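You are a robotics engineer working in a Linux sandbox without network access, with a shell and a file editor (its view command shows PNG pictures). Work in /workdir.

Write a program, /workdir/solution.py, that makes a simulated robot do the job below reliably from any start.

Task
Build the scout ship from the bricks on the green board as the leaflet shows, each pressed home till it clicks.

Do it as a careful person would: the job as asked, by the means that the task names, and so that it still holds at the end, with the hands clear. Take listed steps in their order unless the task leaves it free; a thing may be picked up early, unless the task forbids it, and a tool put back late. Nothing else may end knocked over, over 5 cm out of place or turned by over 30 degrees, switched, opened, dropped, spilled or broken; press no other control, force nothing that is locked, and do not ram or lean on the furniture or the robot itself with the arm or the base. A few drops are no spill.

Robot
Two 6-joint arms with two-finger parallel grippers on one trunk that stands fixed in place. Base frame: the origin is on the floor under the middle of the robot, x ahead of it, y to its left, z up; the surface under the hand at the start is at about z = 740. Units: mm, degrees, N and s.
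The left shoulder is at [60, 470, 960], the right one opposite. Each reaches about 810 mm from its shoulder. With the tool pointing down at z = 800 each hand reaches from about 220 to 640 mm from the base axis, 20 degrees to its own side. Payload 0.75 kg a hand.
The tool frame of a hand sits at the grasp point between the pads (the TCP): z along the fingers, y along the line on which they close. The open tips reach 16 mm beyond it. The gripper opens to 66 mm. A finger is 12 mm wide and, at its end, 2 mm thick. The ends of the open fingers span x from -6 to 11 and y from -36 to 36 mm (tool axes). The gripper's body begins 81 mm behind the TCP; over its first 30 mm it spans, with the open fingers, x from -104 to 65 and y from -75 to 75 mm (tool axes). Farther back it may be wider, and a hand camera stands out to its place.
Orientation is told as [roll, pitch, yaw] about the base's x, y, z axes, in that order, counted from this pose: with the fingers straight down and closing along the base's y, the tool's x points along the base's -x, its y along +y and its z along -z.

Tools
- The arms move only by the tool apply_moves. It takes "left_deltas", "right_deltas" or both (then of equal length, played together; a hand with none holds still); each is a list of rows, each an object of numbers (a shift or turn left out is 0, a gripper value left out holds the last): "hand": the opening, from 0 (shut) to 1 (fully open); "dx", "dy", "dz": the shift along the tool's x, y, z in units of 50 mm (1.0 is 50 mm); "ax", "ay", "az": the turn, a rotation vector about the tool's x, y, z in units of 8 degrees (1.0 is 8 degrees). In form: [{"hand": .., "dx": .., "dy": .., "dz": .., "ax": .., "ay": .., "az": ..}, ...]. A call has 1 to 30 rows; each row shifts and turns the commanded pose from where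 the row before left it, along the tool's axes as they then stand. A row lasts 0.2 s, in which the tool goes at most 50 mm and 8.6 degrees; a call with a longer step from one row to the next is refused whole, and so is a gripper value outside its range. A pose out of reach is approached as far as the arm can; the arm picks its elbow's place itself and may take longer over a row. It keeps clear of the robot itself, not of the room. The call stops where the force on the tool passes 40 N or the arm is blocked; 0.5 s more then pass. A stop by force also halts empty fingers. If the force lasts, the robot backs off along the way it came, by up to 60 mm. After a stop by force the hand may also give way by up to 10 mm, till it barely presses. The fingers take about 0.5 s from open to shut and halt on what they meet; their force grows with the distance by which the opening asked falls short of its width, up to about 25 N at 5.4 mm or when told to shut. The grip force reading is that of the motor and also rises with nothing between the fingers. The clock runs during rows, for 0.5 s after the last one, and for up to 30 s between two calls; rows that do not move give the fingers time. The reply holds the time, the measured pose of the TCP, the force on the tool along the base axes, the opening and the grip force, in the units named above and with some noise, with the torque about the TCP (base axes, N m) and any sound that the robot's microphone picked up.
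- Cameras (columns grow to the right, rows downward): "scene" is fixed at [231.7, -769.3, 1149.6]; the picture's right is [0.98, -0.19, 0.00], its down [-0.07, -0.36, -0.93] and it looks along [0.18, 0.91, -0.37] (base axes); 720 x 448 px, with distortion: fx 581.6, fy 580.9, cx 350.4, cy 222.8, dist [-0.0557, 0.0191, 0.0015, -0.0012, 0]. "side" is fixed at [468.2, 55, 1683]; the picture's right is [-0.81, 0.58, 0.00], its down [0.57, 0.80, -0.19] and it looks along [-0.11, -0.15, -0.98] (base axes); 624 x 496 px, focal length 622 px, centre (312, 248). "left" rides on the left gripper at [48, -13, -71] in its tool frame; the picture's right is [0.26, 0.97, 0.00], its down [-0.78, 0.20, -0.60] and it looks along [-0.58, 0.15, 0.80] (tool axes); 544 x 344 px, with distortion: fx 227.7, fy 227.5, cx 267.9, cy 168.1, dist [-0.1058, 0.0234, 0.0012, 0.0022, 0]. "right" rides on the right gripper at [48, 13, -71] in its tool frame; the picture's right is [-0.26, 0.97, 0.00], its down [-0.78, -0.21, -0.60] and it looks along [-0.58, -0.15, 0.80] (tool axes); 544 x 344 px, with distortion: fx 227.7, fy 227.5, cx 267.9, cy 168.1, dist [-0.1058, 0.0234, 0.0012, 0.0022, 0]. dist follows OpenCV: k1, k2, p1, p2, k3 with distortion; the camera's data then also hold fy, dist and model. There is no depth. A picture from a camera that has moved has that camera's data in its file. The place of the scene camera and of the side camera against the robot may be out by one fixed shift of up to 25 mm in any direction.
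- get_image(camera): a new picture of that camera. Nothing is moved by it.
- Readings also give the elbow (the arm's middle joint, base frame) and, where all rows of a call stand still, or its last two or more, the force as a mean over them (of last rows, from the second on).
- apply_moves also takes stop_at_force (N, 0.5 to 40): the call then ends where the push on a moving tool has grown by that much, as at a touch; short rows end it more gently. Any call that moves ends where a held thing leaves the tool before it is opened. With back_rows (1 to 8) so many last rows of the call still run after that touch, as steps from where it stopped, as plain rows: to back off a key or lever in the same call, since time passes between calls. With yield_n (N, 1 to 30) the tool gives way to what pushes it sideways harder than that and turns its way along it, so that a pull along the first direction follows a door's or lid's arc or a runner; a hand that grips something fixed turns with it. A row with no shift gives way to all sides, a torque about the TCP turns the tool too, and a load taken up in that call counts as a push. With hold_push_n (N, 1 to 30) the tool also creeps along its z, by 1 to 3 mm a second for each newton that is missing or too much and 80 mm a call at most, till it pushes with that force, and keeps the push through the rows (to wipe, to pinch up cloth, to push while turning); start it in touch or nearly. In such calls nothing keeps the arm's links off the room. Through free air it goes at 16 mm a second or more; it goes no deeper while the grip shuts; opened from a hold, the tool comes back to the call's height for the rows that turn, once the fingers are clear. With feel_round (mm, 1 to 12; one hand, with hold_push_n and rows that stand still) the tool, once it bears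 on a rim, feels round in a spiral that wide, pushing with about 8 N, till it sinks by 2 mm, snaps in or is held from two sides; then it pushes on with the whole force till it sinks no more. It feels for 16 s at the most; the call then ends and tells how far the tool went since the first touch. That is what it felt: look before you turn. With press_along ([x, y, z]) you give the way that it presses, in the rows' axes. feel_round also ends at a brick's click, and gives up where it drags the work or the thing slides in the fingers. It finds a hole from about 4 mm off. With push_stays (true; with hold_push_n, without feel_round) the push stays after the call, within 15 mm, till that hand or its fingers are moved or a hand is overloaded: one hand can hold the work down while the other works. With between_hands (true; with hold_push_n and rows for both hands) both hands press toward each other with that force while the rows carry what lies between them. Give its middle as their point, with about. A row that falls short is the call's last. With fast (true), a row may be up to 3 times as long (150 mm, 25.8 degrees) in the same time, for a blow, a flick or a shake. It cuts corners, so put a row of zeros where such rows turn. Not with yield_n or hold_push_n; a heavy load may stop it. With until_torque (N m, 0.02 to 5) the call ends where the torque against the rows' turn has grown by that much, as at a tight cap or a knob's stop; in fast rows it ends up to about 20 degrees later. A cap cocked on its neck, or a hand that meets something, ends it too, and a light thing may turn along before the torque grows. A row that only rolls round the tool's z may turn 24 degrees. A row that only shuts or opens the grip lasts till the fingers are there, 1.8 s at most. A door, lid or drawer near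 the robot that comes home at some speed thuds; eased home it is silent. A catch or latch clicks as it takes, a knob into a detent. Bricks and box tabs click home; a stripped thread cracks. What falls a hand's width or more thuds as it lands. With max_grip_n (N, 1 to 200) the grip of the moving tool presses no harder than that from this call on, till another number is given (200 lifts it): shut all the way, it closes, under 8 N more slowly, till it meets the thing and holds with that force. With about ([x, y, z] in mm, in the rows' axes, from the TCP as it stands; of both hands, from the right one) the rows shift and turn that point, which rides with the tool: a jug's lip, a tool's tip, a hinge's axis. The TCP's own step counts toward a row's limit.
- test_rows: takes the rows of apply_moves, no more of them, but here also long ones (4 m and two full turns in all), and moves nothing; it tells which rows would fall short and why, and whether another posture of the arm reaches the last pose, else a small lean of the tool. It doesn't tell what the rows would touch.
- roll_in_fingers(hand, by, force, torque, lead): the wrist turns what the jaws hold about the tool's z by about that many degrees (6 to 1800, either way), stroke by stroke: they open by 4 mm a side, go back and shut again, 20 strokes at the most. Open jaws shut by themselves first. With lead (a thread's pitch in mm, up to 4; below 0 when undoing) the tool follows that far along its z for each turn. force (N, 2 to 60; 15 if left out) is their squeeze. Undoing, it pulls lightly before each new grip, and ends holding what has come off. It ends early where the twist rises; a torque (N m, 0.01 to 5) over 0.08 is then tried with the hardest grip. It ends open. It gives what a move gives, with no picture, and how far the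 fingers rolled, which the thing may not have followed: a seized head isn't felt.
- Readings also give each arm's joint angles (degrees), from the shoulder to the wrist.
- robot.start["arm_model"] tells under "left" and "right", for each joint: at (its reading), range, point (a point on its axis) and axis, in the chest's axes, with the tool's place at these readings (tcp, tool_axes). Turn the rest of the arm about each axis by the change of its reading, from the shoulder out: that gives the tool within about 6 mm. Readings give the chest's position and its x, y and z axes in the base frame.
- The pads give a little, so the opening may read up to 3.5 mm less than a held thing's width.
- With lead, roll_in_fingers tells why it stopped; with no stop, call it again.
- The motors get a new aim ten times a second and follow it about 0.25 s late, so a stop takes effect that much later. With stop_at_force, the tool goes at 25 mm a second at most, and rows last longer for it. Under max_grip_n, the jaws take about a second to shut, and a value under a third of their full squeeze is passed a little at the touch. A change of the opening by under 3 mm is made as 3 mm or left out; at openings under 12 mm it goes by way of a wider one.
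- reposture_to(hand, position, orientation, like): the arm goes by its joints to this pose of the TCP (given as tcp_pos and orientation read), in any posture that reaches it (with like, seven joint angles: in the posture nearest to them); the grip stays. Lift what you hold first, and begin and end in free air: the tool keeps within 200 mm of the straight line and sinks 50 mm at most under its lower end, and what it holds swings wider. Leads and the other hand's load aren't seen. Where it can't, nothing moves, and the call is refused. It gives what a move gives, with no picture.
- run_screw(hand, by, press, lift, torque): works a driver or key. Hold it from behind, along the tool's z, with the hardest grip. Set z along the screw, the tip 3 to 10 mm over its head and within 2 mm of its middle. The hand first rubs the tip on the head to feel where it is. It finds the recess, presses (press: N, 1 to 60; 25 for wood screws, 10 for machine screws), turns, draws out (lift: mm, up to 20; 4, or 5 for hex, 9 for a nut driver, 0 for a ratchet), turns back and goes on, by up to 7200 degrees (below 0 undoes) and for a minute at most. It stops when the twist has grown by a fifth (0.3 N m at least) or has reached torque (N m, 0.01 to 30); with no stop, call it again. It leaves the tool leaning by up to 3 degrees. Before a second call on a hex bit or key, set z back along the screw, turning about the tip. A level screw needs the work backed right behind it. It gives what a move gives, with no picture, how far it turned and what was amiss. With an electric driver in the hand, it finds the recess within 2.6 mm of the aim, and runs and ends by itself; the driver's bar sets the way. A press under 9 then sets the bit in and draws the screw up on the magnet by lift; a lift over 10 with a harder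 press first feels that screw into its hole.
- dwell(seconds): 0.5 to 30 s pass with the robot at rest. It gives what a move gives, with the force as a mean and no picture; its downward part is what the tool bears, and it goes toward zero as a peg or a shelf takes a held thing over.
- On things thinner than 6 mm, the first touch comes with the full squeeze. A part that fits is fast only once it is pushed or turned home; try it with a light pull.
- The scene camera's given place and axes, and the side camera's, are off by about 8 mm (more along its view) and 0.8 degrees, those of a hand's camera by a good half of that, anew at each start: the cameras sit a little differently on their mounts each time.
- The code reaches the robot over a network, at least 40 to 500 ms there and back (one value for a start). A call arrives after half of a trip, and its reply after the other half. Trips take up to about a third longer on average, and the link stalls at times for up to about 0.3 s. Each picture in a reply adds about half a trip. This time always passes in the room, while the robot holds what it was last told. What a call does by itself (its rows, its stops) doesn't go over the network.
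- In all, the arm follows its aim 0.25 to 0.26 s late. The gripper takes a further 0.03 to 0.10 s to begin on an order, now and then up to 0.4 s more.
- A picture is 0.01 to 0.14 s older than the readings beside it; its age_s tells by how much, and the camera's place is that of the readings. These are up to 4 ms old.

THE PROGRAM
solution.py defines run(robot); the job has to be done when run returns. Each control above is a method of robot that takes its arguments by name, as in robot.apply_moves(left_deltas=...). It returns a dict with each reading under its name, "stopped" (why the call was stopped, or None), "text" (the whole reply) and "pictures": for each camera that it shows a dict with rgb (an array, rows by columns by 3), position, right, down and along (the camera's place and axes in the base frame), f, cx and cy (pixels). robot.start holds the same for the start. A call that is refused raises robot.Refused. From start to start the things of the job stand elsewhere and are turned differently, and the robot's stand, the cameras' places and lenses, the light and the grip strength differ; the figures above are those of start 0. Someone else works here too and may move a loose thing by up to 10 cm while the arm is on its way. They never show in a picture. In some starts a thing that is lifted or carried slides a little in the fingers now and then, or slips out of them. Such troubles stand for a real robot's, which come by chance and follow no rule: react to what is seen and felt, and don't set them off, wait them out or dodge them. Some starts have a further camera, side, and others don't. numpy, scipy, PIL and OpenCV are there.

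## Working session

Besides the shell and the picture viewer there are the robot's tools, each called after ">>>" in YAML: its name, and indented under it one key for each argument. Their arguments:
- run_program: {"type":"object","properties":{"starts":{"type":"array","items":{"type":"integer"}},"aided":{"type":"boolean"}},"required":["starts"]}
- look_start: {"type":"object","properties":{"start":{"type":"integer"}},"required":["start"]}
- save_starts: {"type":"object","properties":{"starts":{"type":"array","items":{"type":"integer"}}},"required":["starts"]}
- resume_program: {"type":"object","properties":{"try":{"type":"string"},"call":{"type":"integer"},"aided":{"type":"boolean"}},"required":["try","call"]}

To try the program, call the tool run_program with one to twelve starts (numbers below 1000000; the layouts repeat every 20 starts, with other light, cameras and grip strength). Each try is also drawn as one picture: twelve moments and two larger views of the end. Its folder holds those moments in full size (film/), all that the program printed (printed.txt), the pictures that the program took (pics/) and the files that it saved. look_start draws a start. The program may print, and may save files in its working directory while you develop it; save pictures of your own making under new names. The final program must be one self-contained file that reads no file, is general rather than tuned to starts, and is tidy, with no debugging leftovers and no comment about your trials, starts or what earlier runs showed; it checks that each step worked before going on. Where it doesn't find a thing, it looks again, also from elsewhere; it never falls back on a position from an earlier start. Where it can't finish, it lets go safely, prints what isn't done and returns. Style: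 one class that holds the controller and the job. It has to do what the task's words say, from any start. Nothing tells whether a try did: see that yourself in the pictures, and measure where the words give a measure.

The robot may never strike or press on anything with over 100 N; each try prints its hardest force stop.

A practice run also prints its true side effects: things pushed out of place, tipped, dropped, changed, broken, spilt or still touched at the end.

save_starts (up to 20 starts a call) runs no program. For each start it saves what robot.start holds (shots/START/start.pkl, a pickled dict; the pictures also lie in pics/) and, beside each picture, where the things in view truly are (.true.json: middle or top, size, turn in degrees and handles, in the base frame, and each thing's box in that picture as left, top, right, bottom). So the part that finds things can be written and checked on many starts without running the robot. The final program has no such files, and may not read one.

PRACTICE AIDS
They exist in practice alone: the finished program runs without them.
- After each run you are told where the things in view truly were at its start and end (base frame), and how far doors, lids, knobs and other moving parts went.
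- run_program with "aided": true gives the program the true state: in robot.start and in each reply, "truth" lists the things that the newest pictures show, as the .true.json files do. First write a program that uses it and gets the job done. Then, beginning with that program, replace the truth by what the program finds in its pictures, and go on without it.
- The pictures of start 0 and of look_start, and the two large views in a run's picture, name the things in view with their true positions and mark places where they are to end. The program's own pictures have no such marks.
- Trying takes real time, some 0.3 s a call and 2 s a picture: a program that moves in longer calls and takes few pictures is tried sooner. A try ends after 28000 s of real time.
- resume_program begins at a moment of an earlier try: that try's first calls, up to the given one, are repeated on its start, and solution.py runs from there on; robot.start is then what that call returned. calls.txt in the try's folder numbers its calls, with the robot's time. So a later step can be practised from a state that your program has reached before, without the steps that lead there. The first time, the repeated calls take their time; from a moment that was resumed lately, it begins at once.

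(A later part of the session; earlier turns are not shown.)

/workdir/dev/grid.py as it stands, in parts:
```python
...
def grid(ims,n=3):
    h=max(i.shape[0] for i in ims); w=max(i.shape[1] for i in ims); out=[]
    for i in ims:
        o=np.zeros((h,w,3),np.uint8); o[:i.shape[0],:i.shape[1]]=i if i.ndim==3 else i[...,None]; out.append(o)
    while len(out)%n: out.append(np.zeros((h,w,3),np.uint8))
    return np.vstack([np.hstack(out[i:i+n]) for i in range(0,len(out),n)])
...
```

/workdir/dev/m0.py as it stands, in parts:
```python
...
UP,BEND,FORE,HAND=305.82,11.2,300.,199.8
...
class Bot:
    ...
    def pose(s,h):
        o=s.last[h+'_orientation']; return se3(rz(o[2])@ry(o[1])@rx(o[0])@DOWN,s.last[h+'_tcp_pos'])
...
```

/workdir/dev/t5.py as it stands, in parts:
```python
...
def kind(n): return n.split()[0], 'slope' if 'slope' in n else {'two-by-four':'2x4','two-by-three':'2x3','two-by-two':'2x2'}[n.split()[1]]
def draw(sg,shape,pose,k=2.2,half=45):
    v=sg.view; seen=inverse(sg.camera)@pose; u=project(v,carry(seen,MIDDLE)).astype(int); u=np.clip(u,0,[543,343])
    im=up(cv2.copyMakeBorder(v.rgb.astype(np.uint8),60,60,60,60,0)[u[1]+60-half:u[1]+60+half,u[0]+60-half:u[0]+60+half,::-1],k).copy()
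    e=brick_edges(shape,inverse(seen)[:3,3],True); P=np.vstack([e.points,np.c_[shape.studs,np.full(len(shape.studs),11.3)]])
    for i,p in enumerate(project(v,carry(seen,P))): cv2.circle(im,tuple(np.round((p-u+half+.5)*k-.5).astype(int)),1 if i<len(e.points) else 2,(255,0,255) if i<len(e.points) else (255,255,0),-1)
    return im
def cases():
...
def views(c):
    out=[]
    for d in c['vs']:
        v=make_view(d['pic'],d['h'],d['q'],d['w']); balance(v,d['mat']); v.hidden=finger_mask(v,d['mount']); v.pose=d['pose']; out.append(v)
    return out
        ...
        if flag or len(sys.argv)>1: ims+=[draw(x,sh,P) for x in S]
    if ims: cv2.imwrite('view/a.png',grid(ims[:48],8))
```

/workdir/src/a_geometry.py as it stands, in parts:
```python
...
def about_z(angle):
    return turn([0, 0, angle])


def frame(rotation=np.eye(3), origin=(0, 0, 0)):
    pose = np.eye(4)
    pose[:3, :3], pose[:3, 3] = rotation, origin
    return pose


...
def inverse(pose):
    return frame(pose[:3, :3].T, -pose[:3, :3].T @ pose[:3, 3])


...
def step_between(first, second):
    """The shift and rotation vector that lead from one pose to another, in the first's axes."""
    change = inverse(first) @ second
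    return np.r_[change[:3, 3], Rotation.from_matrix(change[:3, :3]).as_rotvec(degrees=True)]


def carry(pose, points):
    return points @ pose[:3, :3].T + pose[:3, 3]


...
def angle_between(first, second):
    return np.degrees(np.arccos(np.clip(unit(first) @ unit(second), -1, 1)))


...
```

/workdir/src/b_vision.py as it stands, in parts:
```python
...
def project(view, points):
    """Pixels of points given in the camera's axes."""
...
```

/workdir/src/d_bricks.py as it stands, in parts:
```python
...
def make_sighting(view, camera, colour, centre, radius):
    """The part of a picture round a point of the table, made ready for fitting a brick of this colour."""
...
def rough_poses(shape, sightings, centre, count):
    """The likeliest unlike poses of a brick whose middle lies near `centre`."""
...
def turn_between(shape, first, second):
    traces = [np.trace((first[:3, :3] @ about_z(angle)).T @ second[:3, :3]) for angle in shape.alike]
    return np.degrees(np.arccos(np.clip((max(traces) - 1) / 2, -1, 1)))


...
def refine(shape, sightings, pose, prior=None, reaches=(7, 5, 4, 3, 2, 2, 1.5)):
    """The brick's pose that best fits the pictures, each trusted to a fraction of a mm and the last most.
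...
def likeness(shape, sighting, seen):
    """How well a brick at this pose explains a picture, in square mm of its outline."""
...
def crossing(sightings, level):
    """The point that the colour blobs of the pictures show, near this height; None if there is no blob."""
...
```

```bash
cd /workdir; python3 dev/t5.py 2>&1 | cut -c1-170; cat dev/m0.py; cat dev/grid.py
```

```text
0 005_start0/l black slope tilt 0 44.9 dyaw 84.2 dp [-4.98  4.85 -2.73] low 741.0 s 156 gap [ 10. 170.] 0.6 BAD
1 005_start0/l white 2x4 tilt 0 9.0 dyaw -0.0 dp [-6.82  3.14  0.46] low 747.6 s 531 gap [ 15. 180.] 0.8 BAD
2 005_start0/l red slope tilt 0 177.2 dyaw -179.7 dp [-6.63  2.99 -5.79] low 742.6 s 185 gap [ 30. 146.] 0.6 BAD
3 005_start0/l orange slope tilt 0 2.6 dyaw -1.1 dp [-7.8   2.24 -0.45] low 747.4 s 200 gap [46. 43.] 0.5 
4 005_start0/l blue slope tilt 0 9.2 dyaw -179.7 dp [-7.79  2.28  1.06] low 748.0 s 190 gap [ 16. 174.] 0.5 BAD
5 005_start0/l white 2x3 tilt 0 3.1 dyaw -0.4 dp [-2.58  1.53  0.13] low 747.9 s 386 gap [ 15. 180.] 0.6 
6 005_start0/l yellow 2x2 tilt 25 153.3 dyaw -1.5 dp [-0.49  1.9  -1.83] low 738.2 s 223 gap [  7. 180.] 0.5 BAD
7 005_start0/l blue slope tilt 0 178.0 dyaw -178.2 dp [-0.21  0.11 -5.28] low 734.9 s 198 gap [  0. 174.] 0.5 BAD
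8 005_start1/l black slope tilt 0 56.7 dyaw 100.9 dp [-2.15  0.94 -3.87] low 739.7 s 115 gap [10. 92.] 0.5 BAD
9 005_start1/l orange slope tilt 0 4.9 dyaw 93.7 dp [-3.82  1.36 -0.15] low 747.3 s 169 gap [ 15. 122.] 0.5 BAD
10 005_start1/l red slope tilt 0 141.4 dyaw 174.1 dp [-3.73  1.52 -3.78] low 746.4 s 218 gap [ 3. 97.] 0.5 BAD
11 005_start1/l blue slope tilt 0 4.8 dyaw -0.9 dp [-3.89  1.7  -0.49] low 747.2 s 240 gap [67. 26.] 0.5 
12 005_start1/l white 2x4 tilt 90 93.4 dyaw -0.5 dp [-3.68  0.86 -0.98] low 738.1 s 356 gap [ 37. 180.] 0.8 
13 005_start1/l white 2x3 tilt 0 5.5 dyaw -0.5 dp [-4.08  1.51 -0.25] low 746.8 s 395 gap [  8. 180.] 0.6 
14 005_start1/l yellow 2x2 tilt 18 160.9 dyaw 0.1 dp [ 1.68 -1.66 -2.31] low 743.0 s 200 gap [  5. 180.] 0.5 BAD
15 005_start1/l blue slope tilt 0 49.0 dyaw 97.6 dp [ 2.71 -1.28 -7.4 ] low 728.0 s 163 gap [18. 97.] 0.5 BAD
16 005_start2/l white 2x4 tilt 0 0.5 dyaw 0.6 dp [4.38 1.09 0.23] low 748.5 s 526 gap [ 35. 180.] 0.9 
17 005_start2/l white 2x3 tilt 0 22.5 dyaw -5.3 dp [4.95 1.27 0.98] low 744.3 s 342 gap [ 13. 180.] 0.7 BAD
18 005_start2/l orange slope tilt 0 66.6 dyaw 164.3 dp [ 4.5   1.26 -0.78] low 742.7 s 181 gap [ 10. 173.] 0.6 BAD
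19 005_start2/l red slope tilt 0 151.7 dyaw -176.6 dp [ 5.52  0.91 -3.41] low 746.2 s 194 gap [  2. 178.] 0.5 BAD
20 005_start2/l blue slope tilt 0 48.4 dyaw 179.8 dp [ 3.93 -0.45 -0.02] low 744.1 s 209 gap [ 23. 153.] 0.6 BAD
21 005_start2/l yellow 2x2 tilt 180 177.5 dyaw 0.5 dp [ 3.84 -1.03 -0.46] low 739.6 s 114 gap [ 34. 180.] 0.5 
22 005_start2/l blue slope tilt 0 2.6 dyaw 0.1 dp [ 3.31 -0.96 -0.21] low 739.7 s 269 gap [ 66. 177.] 0.6 
23 006_start10/ white 2x3 tilt 0 3.3 dyaw -0.7 dp [ 4.44 -0.11  1.  ] low 748.6 s 423 gap [ 25. 180.] 0.6 
24 006_start10/ white 2x4 tilt 0 7.5 dyaw -0.4 dp [ 4.8  -0.72 -0.15] low 746.7 s 484 gap [ 22. 180.] 0.9 BAD
25 006_start10/ orange slope tilt 0 136.8 dyaw -2.4 dp [ 3.29 -0.14 -2.32] low 748.5 s 124 gap [ 10. 175.] 0.5 BAD
26 006_start10/ black slope tilt 0 71.1 dyaw 63.2 dp [ 5.8  -1.75  1.62] low 744.2 s 29 gap [ 1. 96.] 0.5 BAD
27 006_start10/ red slope tilt 0 4.6 dyaw -0.4 dp [ 4.31 -0.76  0.01] low 747.6 s 225 gap [66. 32.] 0.5 
28 006_start10/ blue slope tilt 0 2.3 dyaw 0.5 dp [ 4.1  -0.68  0.37] low 748.3 s 164 gap [ 79. 157.] 0.5 
29 006_start10/ yellow 2x2 tilt 90 92.5 dyaw -10.3 dp [ 3.59  1.91 -0.93] low 738.9 s 162 gap [  6. 180.] 0.5 
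30 006_start10/ blue slope tilt 0 159.6 dyaw -180.0 dp [ 3.84  0.63 -8.33] low 730.3 s 176 gap [  7. 169.] 0.5 BAD
31 006_start14/ white 2x4 tilt 0 6.3 dyaw 1.6 dp [ 2.49 -0.51 -1.28] low 745.3 s 431 gap [ 11. 172.] 0.9 BAD
32 006_start14/ red slope tilt 0 0.7 dyaw -0.0 dp [ 1.93 -0.19 -0.54] low 747.7 s 271 gap [ 63. 180.] 0.6 
33 006_start14/ blue slope tilt 0 1.7 dyaw 0.5 dp [ 0.93 -1.06  0.23] low 748.3 s 276 gap [ 66. 179.] 0.6 
34 006_start14/ orange slope tilt 0 176.4 dyaw 178.9 dp [ 2.09 -1.78 -4.88] low 743.1 s 143 gap [  0. 158.] 0.5 BAD
35 006_start14/ black slope tilt 0 60.6 dyaw -173.4 dp [ 1.4   0.41 -1.06] low 742.8 s 127 gap [18. 84.] 0.6 BAD
36 006_start14/ white 2x3 tilt 21 20.1 dyaw -0.3 dp [ 1.46 -0.77  0.53] low 740.3 s 381 gap [ 20. 180.] 0.7 
37 006_start14/ blue slope tilt 140 20.9 dyaw -1.7 dp [ 0.69 -1.35  0.98] low 735.7 s 164 gap [ 18. 160.] 0.6 BAD
38 006_start14/ yellow 2x2 tilt 18 162.8 dyaw 0.5 dp [-4.59  2.53 -2.32] low 744.2 s 184 gap [  0. 180.] 0.5 BAD
39 006_start16/ white 2x4 tilt 0 0.1 dyaw -0.2 dp [ 4.91  0.59 -0.2 ] low 748.1 s 560 gap [ 30. 180.] 0.7 
40 006_start16/ red slope tilt 0 131.3 dyaw 0.3 dp [ 1.86 -2.52 -2.6 ] low 748.1 s 186 gap [ 14. 165.] 0.5 BAD
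41 006_start16/ blue slope tilt 0 46.1 dyaw 178.4 dp [ 2.75 -2.87 -0.12] low 744.0 s 197 gap [17. 93.] 0.5 BAD
42 006_start16/ orange slope tilt 0 127.9 dyaw -3.6 dp [ 2.48 -2.89 -2.9 ] low 747.0 s 162 gap [ 40. 172.] 0.5 BAD
43 006_start16/ black slope tilt 0 48.5 dyaw 77.8 dp [ 3.84 -1.15 -0.52] low 742.4 s 144 gap [ 12. 167.] 0.5 BAD
44 006_start16/ blue slope tilt 0 2.9 dyaw -1.5 dp [ 3.66 -2.39  0.6 ] low 748.6 s 259 gap [ 34. 180.] 0.5 
45 006_start16/ yellow 2x2 tilt 0 178.7 dyaw -1.0 dp [ 3.58 -2.09 -1.79] low 738.4 s 170 gap [  5. 180.] 0.5 BAD
46 006_start3/l white 2x4 tilt 0 0.9 dyaw 0.4 dp [-2.98  1.53  0.1 ] low 748.3 s 546 gap [ 40. 180.] 0.8 
47 006_start3/l white 2x3 tilt 32 31.3 dyaw 0.3 dp [-3.    1.5   0.46] low 740.1 s 430 gap [ 22. 180.] 0.6 
48 006_start3/l blue slope tilt 0 0.9 dyaw 0.5 dp [-2.9   1.55 -0.46] low 747.7 s 278 gap [81. 29.] 0.5 
49 006_start3/l orange slope tilt 0 169.8 dyaw 179.4 dp [ 1.08  1.66 -9.08] low 738.5 s 110 gap [15. 75.] 0.5 BAD
50 006_start3/l red slope tilt 0 129.9 dyaw -2.0 dp [-2.73  1.83 -2.25] low 748.0 s 201 gap [ 31. 179.] 0.5 BAD
51 006_start3/l black slope tilt 0 108.4 dyaw 48.3 dp [ 1.88  6.27 -2.14] low 743.4 s -22 gap [ 13. 158.] 0.5 BAD
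52 006_start3/l blue slope tilt 0 176.2 dyaw -179.7 dp [-0.94  0.21 -6.68] low 741.6 s 183 gap [18. 85.] 0.5 BAD
53 006_start3/l yellow 2x2 tilt 0 1.1 dyaw 0.9 dp [-1.9   1.82 -0.68] low 747.5 s 215 gap [  2. 180.] 0.5 
54 006_start4/l blue slope tilt 0 137.2 dyaw -2.1 dp [-3.78 -0.83 -2.58] low 748.3 s 201 gap [ 7. 91.] 0.5 BAD
55 006_start4/l white 2x3 tilt 28 147.3 dyaw -1.1 dp [-1.86 -0.36 -2.62] low 737.8 s 357 gap [  1. 119.] 0.7 BAD
56 006_start4/l red slope tilt 0 49.9 dyaw -176.3 dp [-1.77 -0.95 -1.12] low 742.6 s 180 gap [12. 90.] 0.5 BAD
57 006_start4/l black slope tilt 0 64.3 dyaw -169.8 dp [-1.09 -0.27 -1.07] low 742.7 s 132 gap [ 13. 160.] 0.5 BAD
58 006_start4/l orange slope tilt 0 167.6 dyaw -2.0 dp [-1.12 -0.69 -4.35] low 742.4 s 143 gap [  0. 128.] 0.5 BAD
59 006_start4/l blue slope tilt 0 44.5 dyaw -173.7 dp [-0.77 -2.39  0.83] low 736.5 s 164 gap [17. 55.] 0.5 BAD
60 006_start4/l yellow 2x2 tilt 0 177.2 dyaw -0.1 dp [ 0.32 -1.16 -2.85] low 737.1 s 207 gap [ 17. 180.] 0.5 BAD
61 006_start5/l white 2x4 tilt 0 14.8 dyaw -0.3 dp [-2.15  2.79 -0.99] low 745.4 s 483 gap [ 21. 180.] 0.8 BAD
62 006_start5/l red slope tilt 0 2.3 dyaw 0.2 dp [-0.33  2.21 -0.66] low 747.3 s 269 gap [ 60. 178.] 0.6 
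63 006_start5/l orange slope tilt 0 6.1 dyaw 2.4 dp [-0.11  2.57 -1.12] low 746.4 s 203 gap [48. 36.] 0.6 BAD
64 006_start5/l blue slope tilt 0 167.6 dyaw -179.8 dp [-0.49  1.54 -2.76] low 746.0 s 178 gap [  1. 151.] 0.6 BAD
65 006_start5/l black slope tilt 0 62.4 dyaw 162.3 dp [ 0.52  2.71 -3.98] low 738.8 s 125 gap [ 24. 174.] 0.6 BAD
66 006_start5/l yellow 2x2 tilt 0 179.2 dyaw 0.2 dp [-0.02  1.96 -2.95] low 737.3 s 227 gap [  0. 180.] 0.5 BAD
67 006_start5/l blue slope tilt 0 132.3 dyaw 4.0 dp [-2.07  2.75 -2.46] low 748.0 s 198 gap [11. 47.] 0.5 BAD
68 006_start6/l red slope tilt 0 176.6 dyaw -179.9 dp [-2.3  -3.85 -5.93] low 742.5 s 188 gap [14. 89.] 0.5 BAD
69 006_start6/l white 2x4 tilt 0 0.5 dyaw -0.6 dp [-2.07 -2.03  0.23] low 748.4 s 554 gap [ 22. 180.] 0.7 
70 006_start6/l blue slope tilt 0 2.5 dyaw -179.9 dp [-1.42 -3.11 -1.32] low 746.6 s 217 gap [  0. 179.] 0.5 BAD
71 006_start6/l white 2x3 tilt 28 27.6 dyaw 0.2 dp [-1.98 -1.83 -0.2 ] low 740.2 s 440 gap [ 21. 180.] 0.7 
72 006_start6/l orange slope tilt 0 133.5 dyaw -2.7 dp [-2.61 -1.29 -4.71] low 745.9 s 161 gap [ 26. 180.] 0.6 BAD
73 006_start6/l black slope tilt 0 59.8 dyaw -166.2 dp [-2.24 -1.43 -2.01] low 741.1 s 131 gap [18. 79.] 0.6 BAD
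74 006_start6/l blue slope tilt 20 13.1 dyaw 178.9 dp [-2.12 -3.39  0.12] low 741.7 s 177 gap [  0. 138.] 0.5 BAD
75 006_start6/l yellow 2x2 tilt 0 178.2 dyaw -0.2 dp [-2.94 -1.17 -2.48] low 737.6 s 212 gap [  9. 180.] 0.5 BAD
76 006_start7/l white 2x4 tilt 0 0.6 dyaw -0.9 dp [ 3.46 -2.3   0.01] low 748.2 s 564 gap [ 44. 180.] 0.8 
77 006_start7/l red slope tilt 0 42.5 dyaw -174.0 dp [ 3.79 -3.05 -2.02] low 741.7 s 179 gap [  7. 162.] 0.6 BAD
78 006_start7/l orange slope tilt 0 133.0 dyaw -4.8 dp [ 4.6  -2.97 -4.78] low 745.7 s 107 gap [  4. 178.] 0.5 BAD
79 006_start7/l black slope tilt 33 82.1 dyaw 0.1 dp [ 5.99 -0.94 -5.28] low 736.0 s 85 gap [  4. 102.] 0.6 BAD
80 006_start7/l white 2x3 tilt 36 34.0 dyaw -0.8 dp [ 4.61 -1.75  0.77] low 740.8 s 433 gap [ 19. 180.] 0.7 
81 006_start7/l yellow 2x2 tilt 0 175.7 dyaw 0.4 dp [ 2.01 -0.82 -2.56] low 737.2 s 174 gap [  8. 180.] 0.6 BAD
82 006_start7/l blue slope tilt 0 2.2 dyaw -0.5 dp [ 0.6  -1.29  0.03] low 740.0 s 260 gap [ 33. 179.] 0.6 
83 006_start8/l white 2x4 tilt 0 0.9 dyaw 0.3 dp [-1.22  3.35 -0.23] low 747.9 s 494 gap [ 31. 180.] 0.8 
84 006_start8/l red slope tilt 0 1.2 dyaw 0.9 dp [-1.24  3.44 -0.58] low 747.6 s 257 gap [ 28. 179.] 0.6 
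85 006_start8/l black slope tilt 90 110.4 dyaw 129.6 dp [-0.04  1.03  1.97] low 741.2 s 27 gap [ 1. 82.] 0.6 BAD
86 006_start8/l orange slope tilt 0 53.0 dyaw 110.4 dp [-0.86  2.04 -3.19] low 739.6 s 141 gap [  7. 175.] 0.5 BAD
87 006_start8/l blue slope tilt 0 135.3 dyaw 0.2 dp [-3.27  3.65 -2.49] low 748.6 s 184 gap [13. 92.] 0.6 BAD
88 006_start8/l white 2x3 tilt 0 2.5 dyaw 0.5 dp [-2.48  3.45 -0.1 ] low 747.9 s 396 gap [ 21. 180.] 0.7 
89 006_start8/l yellow 2x2 tilt 24 21.0 dyaw -0.7 dp [ 2.78  0.53 -0.22] low 740.5 s 253 gap [  6. 180.] 0.5 
90 006_start8/l blue slope tilt 0 42.9 dyaw -179.9 dp [ 3.92  0.32 -1.52] low 734.8 s 194 gap [  6. 180.] 0.5 BAD
import numpy as np, cv2, pickle, time
def se3(R=np.eye(3),p=(0,0,0)):
    T=np.eye(4); T[:3,:3]=R; T[:3,3]=p; return T
def inv(T): return se3(T[:3,:3].T,-T[:3,:3].T@T[:3,3])
def rv(v): return cv2.Rodrigues(np.radians(np.array(v,float)))[0]
def lg(R): return np.degrees(cv2.Rodrigues(np.ascontiguousarray(R[:3,:3]))[0].ravel())
def ex(x): return se3(rv(x[3:]),x[:3])
def ln(T): return np.r_[T[:3,3],lg(T)]
def ap(T,P): return P@T[:3,:3].T+T[:3,3]
def rz(a): return rv([0,0,a])
def ry(a): return rv([0,a,0])
def rx(a): return rv([a,0,0])
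DOWN=np.diag([-1.,1.,-1.])
SH={'left':np.array([60,470,960.]),'right':np.array([60,-470,960.])}
UP,BEND,FORE,HAND=305.82,11.2,300.,199.8
def fk(h,a):
    R=rz(a[0]); W=SH[h]+R@(ry(a[1]+BEND)[:,2]*UP+ry(a[1]+a[2])[:,2]*FORE)
    R=R@ry(a[1]+a[2])@rz(a[3])@ry(a[4])@rz(a[5]); return se3(R,W+HAND*R[:,2])
def ik(h,T):
    W=T[:3,3]-HAND*T[:3,2]-SH[h]; r=np.hypot(W[0],W[1]); d=np.linalg.norm(W)
    if d>=UP+FORE: return None
    a0=np.degrees(np.arctan2(W[1],W[0])); el=np.degrees(np.arctan2(r,W[2]))
    u=el-np.degrees(np.arccos((UP**2+d*d-FORE**2)/(2*UP*d))); f=el+np.degrees(np.arccos((FORE**2+d*d-UP**2)/(2*FORE*d)))
    M=(rz(a0)@ry(f)).T@T[:3,:3]
    return np.array([a0,u-BEND,f-u+BEND,*np.degrees([np.arctan2(M[1,2],M[0,2]),np.arccos(M[2,2]),np.arctan2(M[2,1],-M[2,0])])])
def okq(a): return a is not None and a[1]<67 and a[2]>24 and abs(a[3])<85 and 18<a[4]<120 and abs(a[5])<170
class Bot:
    def __init__(s,robot):
        s.r=robot; s.last=robot.start; s.log=[]; s.fr=np.array([.22,.55,.6,.1,.1,.15])
        s.aim={h:s.q(h) for h in SH}; s.true_aim={h:s.q(h) for h in SH}
    def pose(s,h):
        o=s.last[h+'_orientation']; return se3(rz(o[2])@ry(o[1])@rx(o[0])@DOWN,s.last[h+'_tcp_pos'])
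    def q(s,h): return ik(h,s.pose(h))
    def rows(s,h,Ts):
        out=[]; A=fk(h,s.aim[h])
        for B in Ts:
            d=ln(inv(A)@B); out.append(dict(zip(('dx','dy','dz','ax','ay','az'),map(float,d/[50,50,50,8,8,8])))); A=B
        return out
    def path(s,h,a,step=45,turn=8):
        A=fk(h,s.aim[h]); B=fk(h,a); Wa,Wb=ap(A,np.array([0,0,-HAND])),ap(B,np.array([0,0,-HAND])); n=1
        while True:
            Ts=[]
            for t in np.arange(1,n+1)/n:
                z=A[:3,2]*(1-t)+B[:3,2]*t; z/=np.linalg.norm(z); x=np.cross([0,1,0],z); x/=np.linalg.norm(x)
                q=ik(h,se3(np.c_[x,np.cross(z,x),z],Wa*(1-t)+Wb*t+HAND*z)); q[5]=s.aim[h][5]*(1-t)+a[5]*t; Ts.append(fk(h,q))
            D=np.array([ln(inv(P)@Q) for P,Q in zip([A]+Ts,Ts)])
            k=max(np.linalg.norm(D[:,:3],axis=1).max()/step,np.linalg.norm(D[:,3:],axis=1).max()/turn)
            if k<=1: return Ts
            n=max(n+1,int(np.ceil(n*k)))
    def send(s,h,a,tag='',still=0,step=45,hand=None,**k):
        q0=s.q(h); a0=s.aim[h]
        rows=s.rows(h,s.path(h,a,step))+[dict(dx=0.)]*still
        if hand is not None: rows[0]['hand']=hand
        for i in range(0,len(rows),30):
            s.last=s.r.apply_moves(**{h+'_deltas':rows[i:i+30]},**k)
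            if s.last['stopped'] or 'reach' in s.last['text']: print('STOP',s.last['stopped'],s.last['text'][-400:]); break
        s.aim[h]=a.copy()
        s.log.append(dict(h=h,tag=tag,aim=a.copy(),aim0=a0,q0=q0,q=s.q(h),t=s.last['t'],F=s.last[h+'_contact_force'],M=s.last[h+'_moment']))
    def servo(s,h,a,n=3,**k):
        for i in range(n):
            e=a-s.q(h); tol=np.array([.03,.04,.04,.06,.06,.15])
            s.send(h,np.where(abs(e)>tol,a+np.sign(e)*s.fr,a),tag=f'servo{i}',still=1,**k); s.log[-1]['goal']=a
    def pic(s,h,**k):
        p=s.r.get_image(camera=h)
        s.log.append(dict(h=h,tag='pic',pic=p['pictures'][h],truth=p.get('truth'),q=s.q(h),aim=s.aim[h],w=s.last[h+'_grip_width'],**k)); return p
HULL=np.array([[x,y,z] for x,Y,Z in((-112,24,(-85,-150)),(65,25,(-68,-90)),(28,75,(-75,-111)),(-28,75,(-75,-111)),(-33,60,(-40,)),(27,60,(-40,)),(5,36,(16,))) for y in(-Y,Y) for z in Z],float)
import cv2,numpy as np,sys
def grid(ims,n=3):
    h=max(i.shape[0] for i in ims); w=max(i.shape[1] for i in ims); out=[]
    for i in ims:
        o=np.zeros((h,w,3),np.uint8); o[:i.shape[0],:i.shape[1]]=i if i.ndim==3 else i[...,None]; out.append(o)
    while len(out)%n: out.append(np.zeros((h,w,3),np.uint8))
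    return np.vstack([np.hstack(out[i:i+n]) for i in range(0,len(out),n)])
def up(i,k): return cv2.resize(i,None,fx=k,fy=k,interpolation=cv2.INTER_CUBIC)
if __name__=='__main__':
    k=float(sys.argv[2]); n=int(sys.argv[3])
    cv2.imwrite(sys.argv[1],grid([up(cv2.imread(f),k) for f in sys.argv[4:]],n))
```

```bash
cd /workdir; cat > dev/t6.py <<'E'
from t5 import *
C=cases(); ims=[]
for i in map(int,sys.argv[1:]):
    c=C[i]; t=c['t']; col,k=kind(t['name']); sh=SHAPES[k]; vs=views(c)
    for v in vs[:2]:
        u=project(v,carry(inverse(v.pose),np.array(t['centre'],float))).astype(int); u=np.clip(u,0,[543,343]); half=45
        im=up(cv2.copyMakeBorder(v.rgb.astype(np.uint8),60,60,60,60,0)[u[1]+60-half:u[1]+60+half,u[0]+60-half:u[0]+60+half,::-1],3).copy()
        cv2.putText(im,f"{i} {col} {t.get('tilt',0)}",(2,14),0,.5,(255,255,255),1); ims.append(im)
cv2.imwrite('view/a.png',grid(ims,6))
E
python3 dev/t6.py 0 2 4 7 9 18 6 21 37 26 85 17
```

```text
(no output)
```

View /workdir/view/a.png

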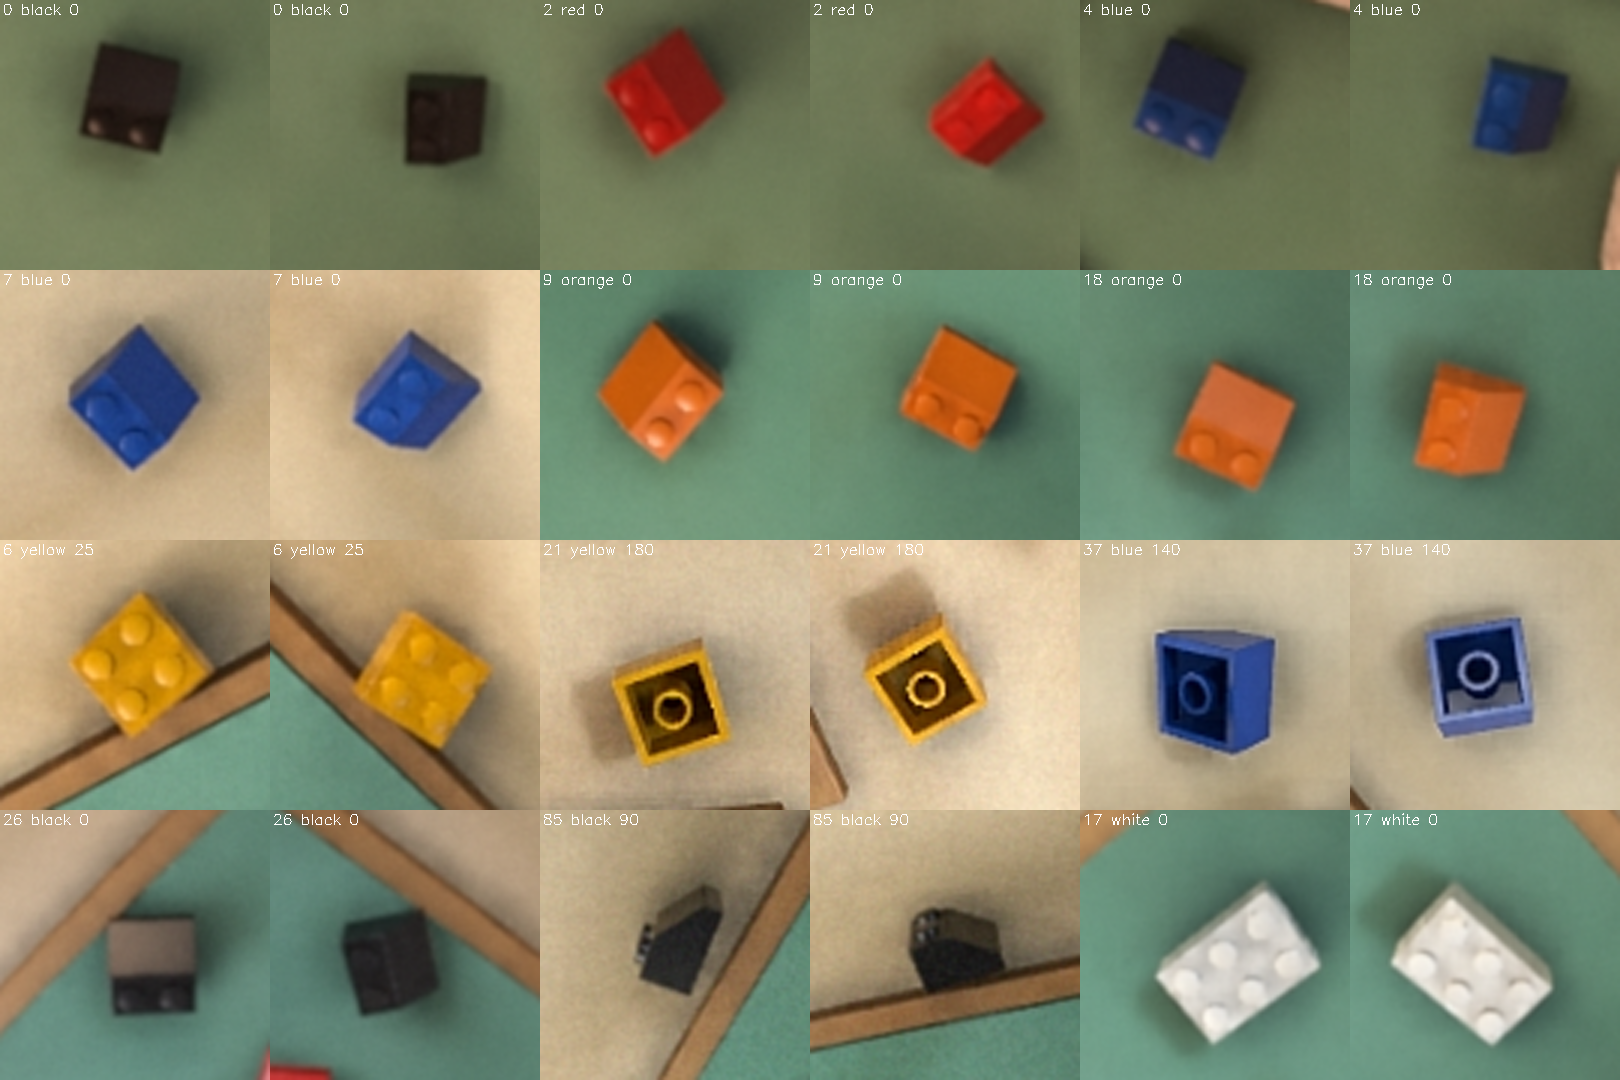

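```bash
cd /workdir; cat > dev/t7.py <<'E'
from t5 import *
C=cases(); ims=[]
for i in map(int,sys.argv[1:]):
    c=C[i]; t=c['t']; col,k=kind(t['name']); sh=SHAPES[k]; vs=views(c)
    print([np.round(carry(inverse(v.pose),np.array(t['centre'],float))) for v in vs],[round(angle_between(v.pose[:3,3]-t['centre'],UP)) for v in vs])
    vs=vs[:2]
    S=[make_sighting(v,v.pose,col,np.array(t['centre']),sh.radius+10) for v in vs]
    p=crossing(S,t['centre'][2]); print('cross',p-t['centre'])
    P=frame(about_z(t['yaw']),[p[0],p[1],t['centre'][2]-5.65]); Q=refine(sh,S,P)
    print(i,col,step_between(P,Q),[likeness(sh,s,inverse(s.camera)@Q) for s in S],[round(turn_between(sh,Q,x)) for x in rough_poses(sh,S,p,25)])
    ims+=[draw(x,sh,Q,3) for x in S]
    for s in S:
        u=project(s.view,carry(inverse(s.camera)@Q,MIDDLE)).astype(int); ims.append(up(((cv2.getRectSubPix(s.evidence,(90,90),tuple(map(float,u)))+1)*127).astype(np.uint8),3))
cv2.imwrite('view/a.png',grid(ims,4))
E
python3 dev/t7.py 0 2 7 26
```

```text
[array([  3., -40., 129.]), array([ -6., -24., 135.]), array([ -7., -26., 129.])] [17, 24, 22]
cross [-6.46  4.36 -0.99]
0 black [ 0.03  0.05 -0.58 -1.56  0.06  0.4 ] [np.float64(204.01540651909144), np.float64(206.19586248251818)] [152, 97, 123, 144, 179, 172, 109, 167, 158, 178, 72, 110, 178, 170, 163, 132, 178, 147, 111, 179, 166, 165, 150, 156, 169]
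[array([  5., -39., 126.]), array([ -5., -20., 131.]), array([ -6., -23., 126.])] [18, 25, 23]
cross [-7.17  3.1  -2.3 ]
2 red [ 0.75  0.18  0.09 -4.88  0.76  1.51] [np.float64(263.014320570475), np.float64(217.5450139344684)] [162, 118, 172, 162, 178, 174, 164, 144, 177, 114, 174, 176, 178, 176, 154, 157, 160, 103, 97, 176, 147, 145, 151, 153, 155]
[array([  1., -38., 111.]), array([ -6., -22., 116.]), array([ -3., -23., 111.])] [20, 29, 28]
cross [-0.83  0.16 -2.4 ]
7 blue [ 1.02  0.4  -0.53 -1.85 -2.46  0.6 ] [np.float64(241.18845201801275), np.float64(249.82511841927834)] [107, 178, 160, 178, 177, 178, 166, 177, 126, 177, 179, 173, 170, 179, 107, 98, 179, 78, 153, 179, 160, 137, 149, 144, 158]
[array([ -7., -42., 122.]), array([  2., -33., 127.]), array([  1., -31., 118.])] [19, 23, 23]
cross [ 5.02 -1.67  3.71]
26 black [ 1.05 -1.33 -0.83 -5.27  1.52  1.15] [np.float64(-58.95985740884183), np.float64(221.68946965977614)] [135, 128, 79, 137, 107, 105, 101, 145, 139, 148, 175, 138, 168, 114, 161, 84, 180, 162, 177, 119, 150, 174, 71, 123, 149]
```

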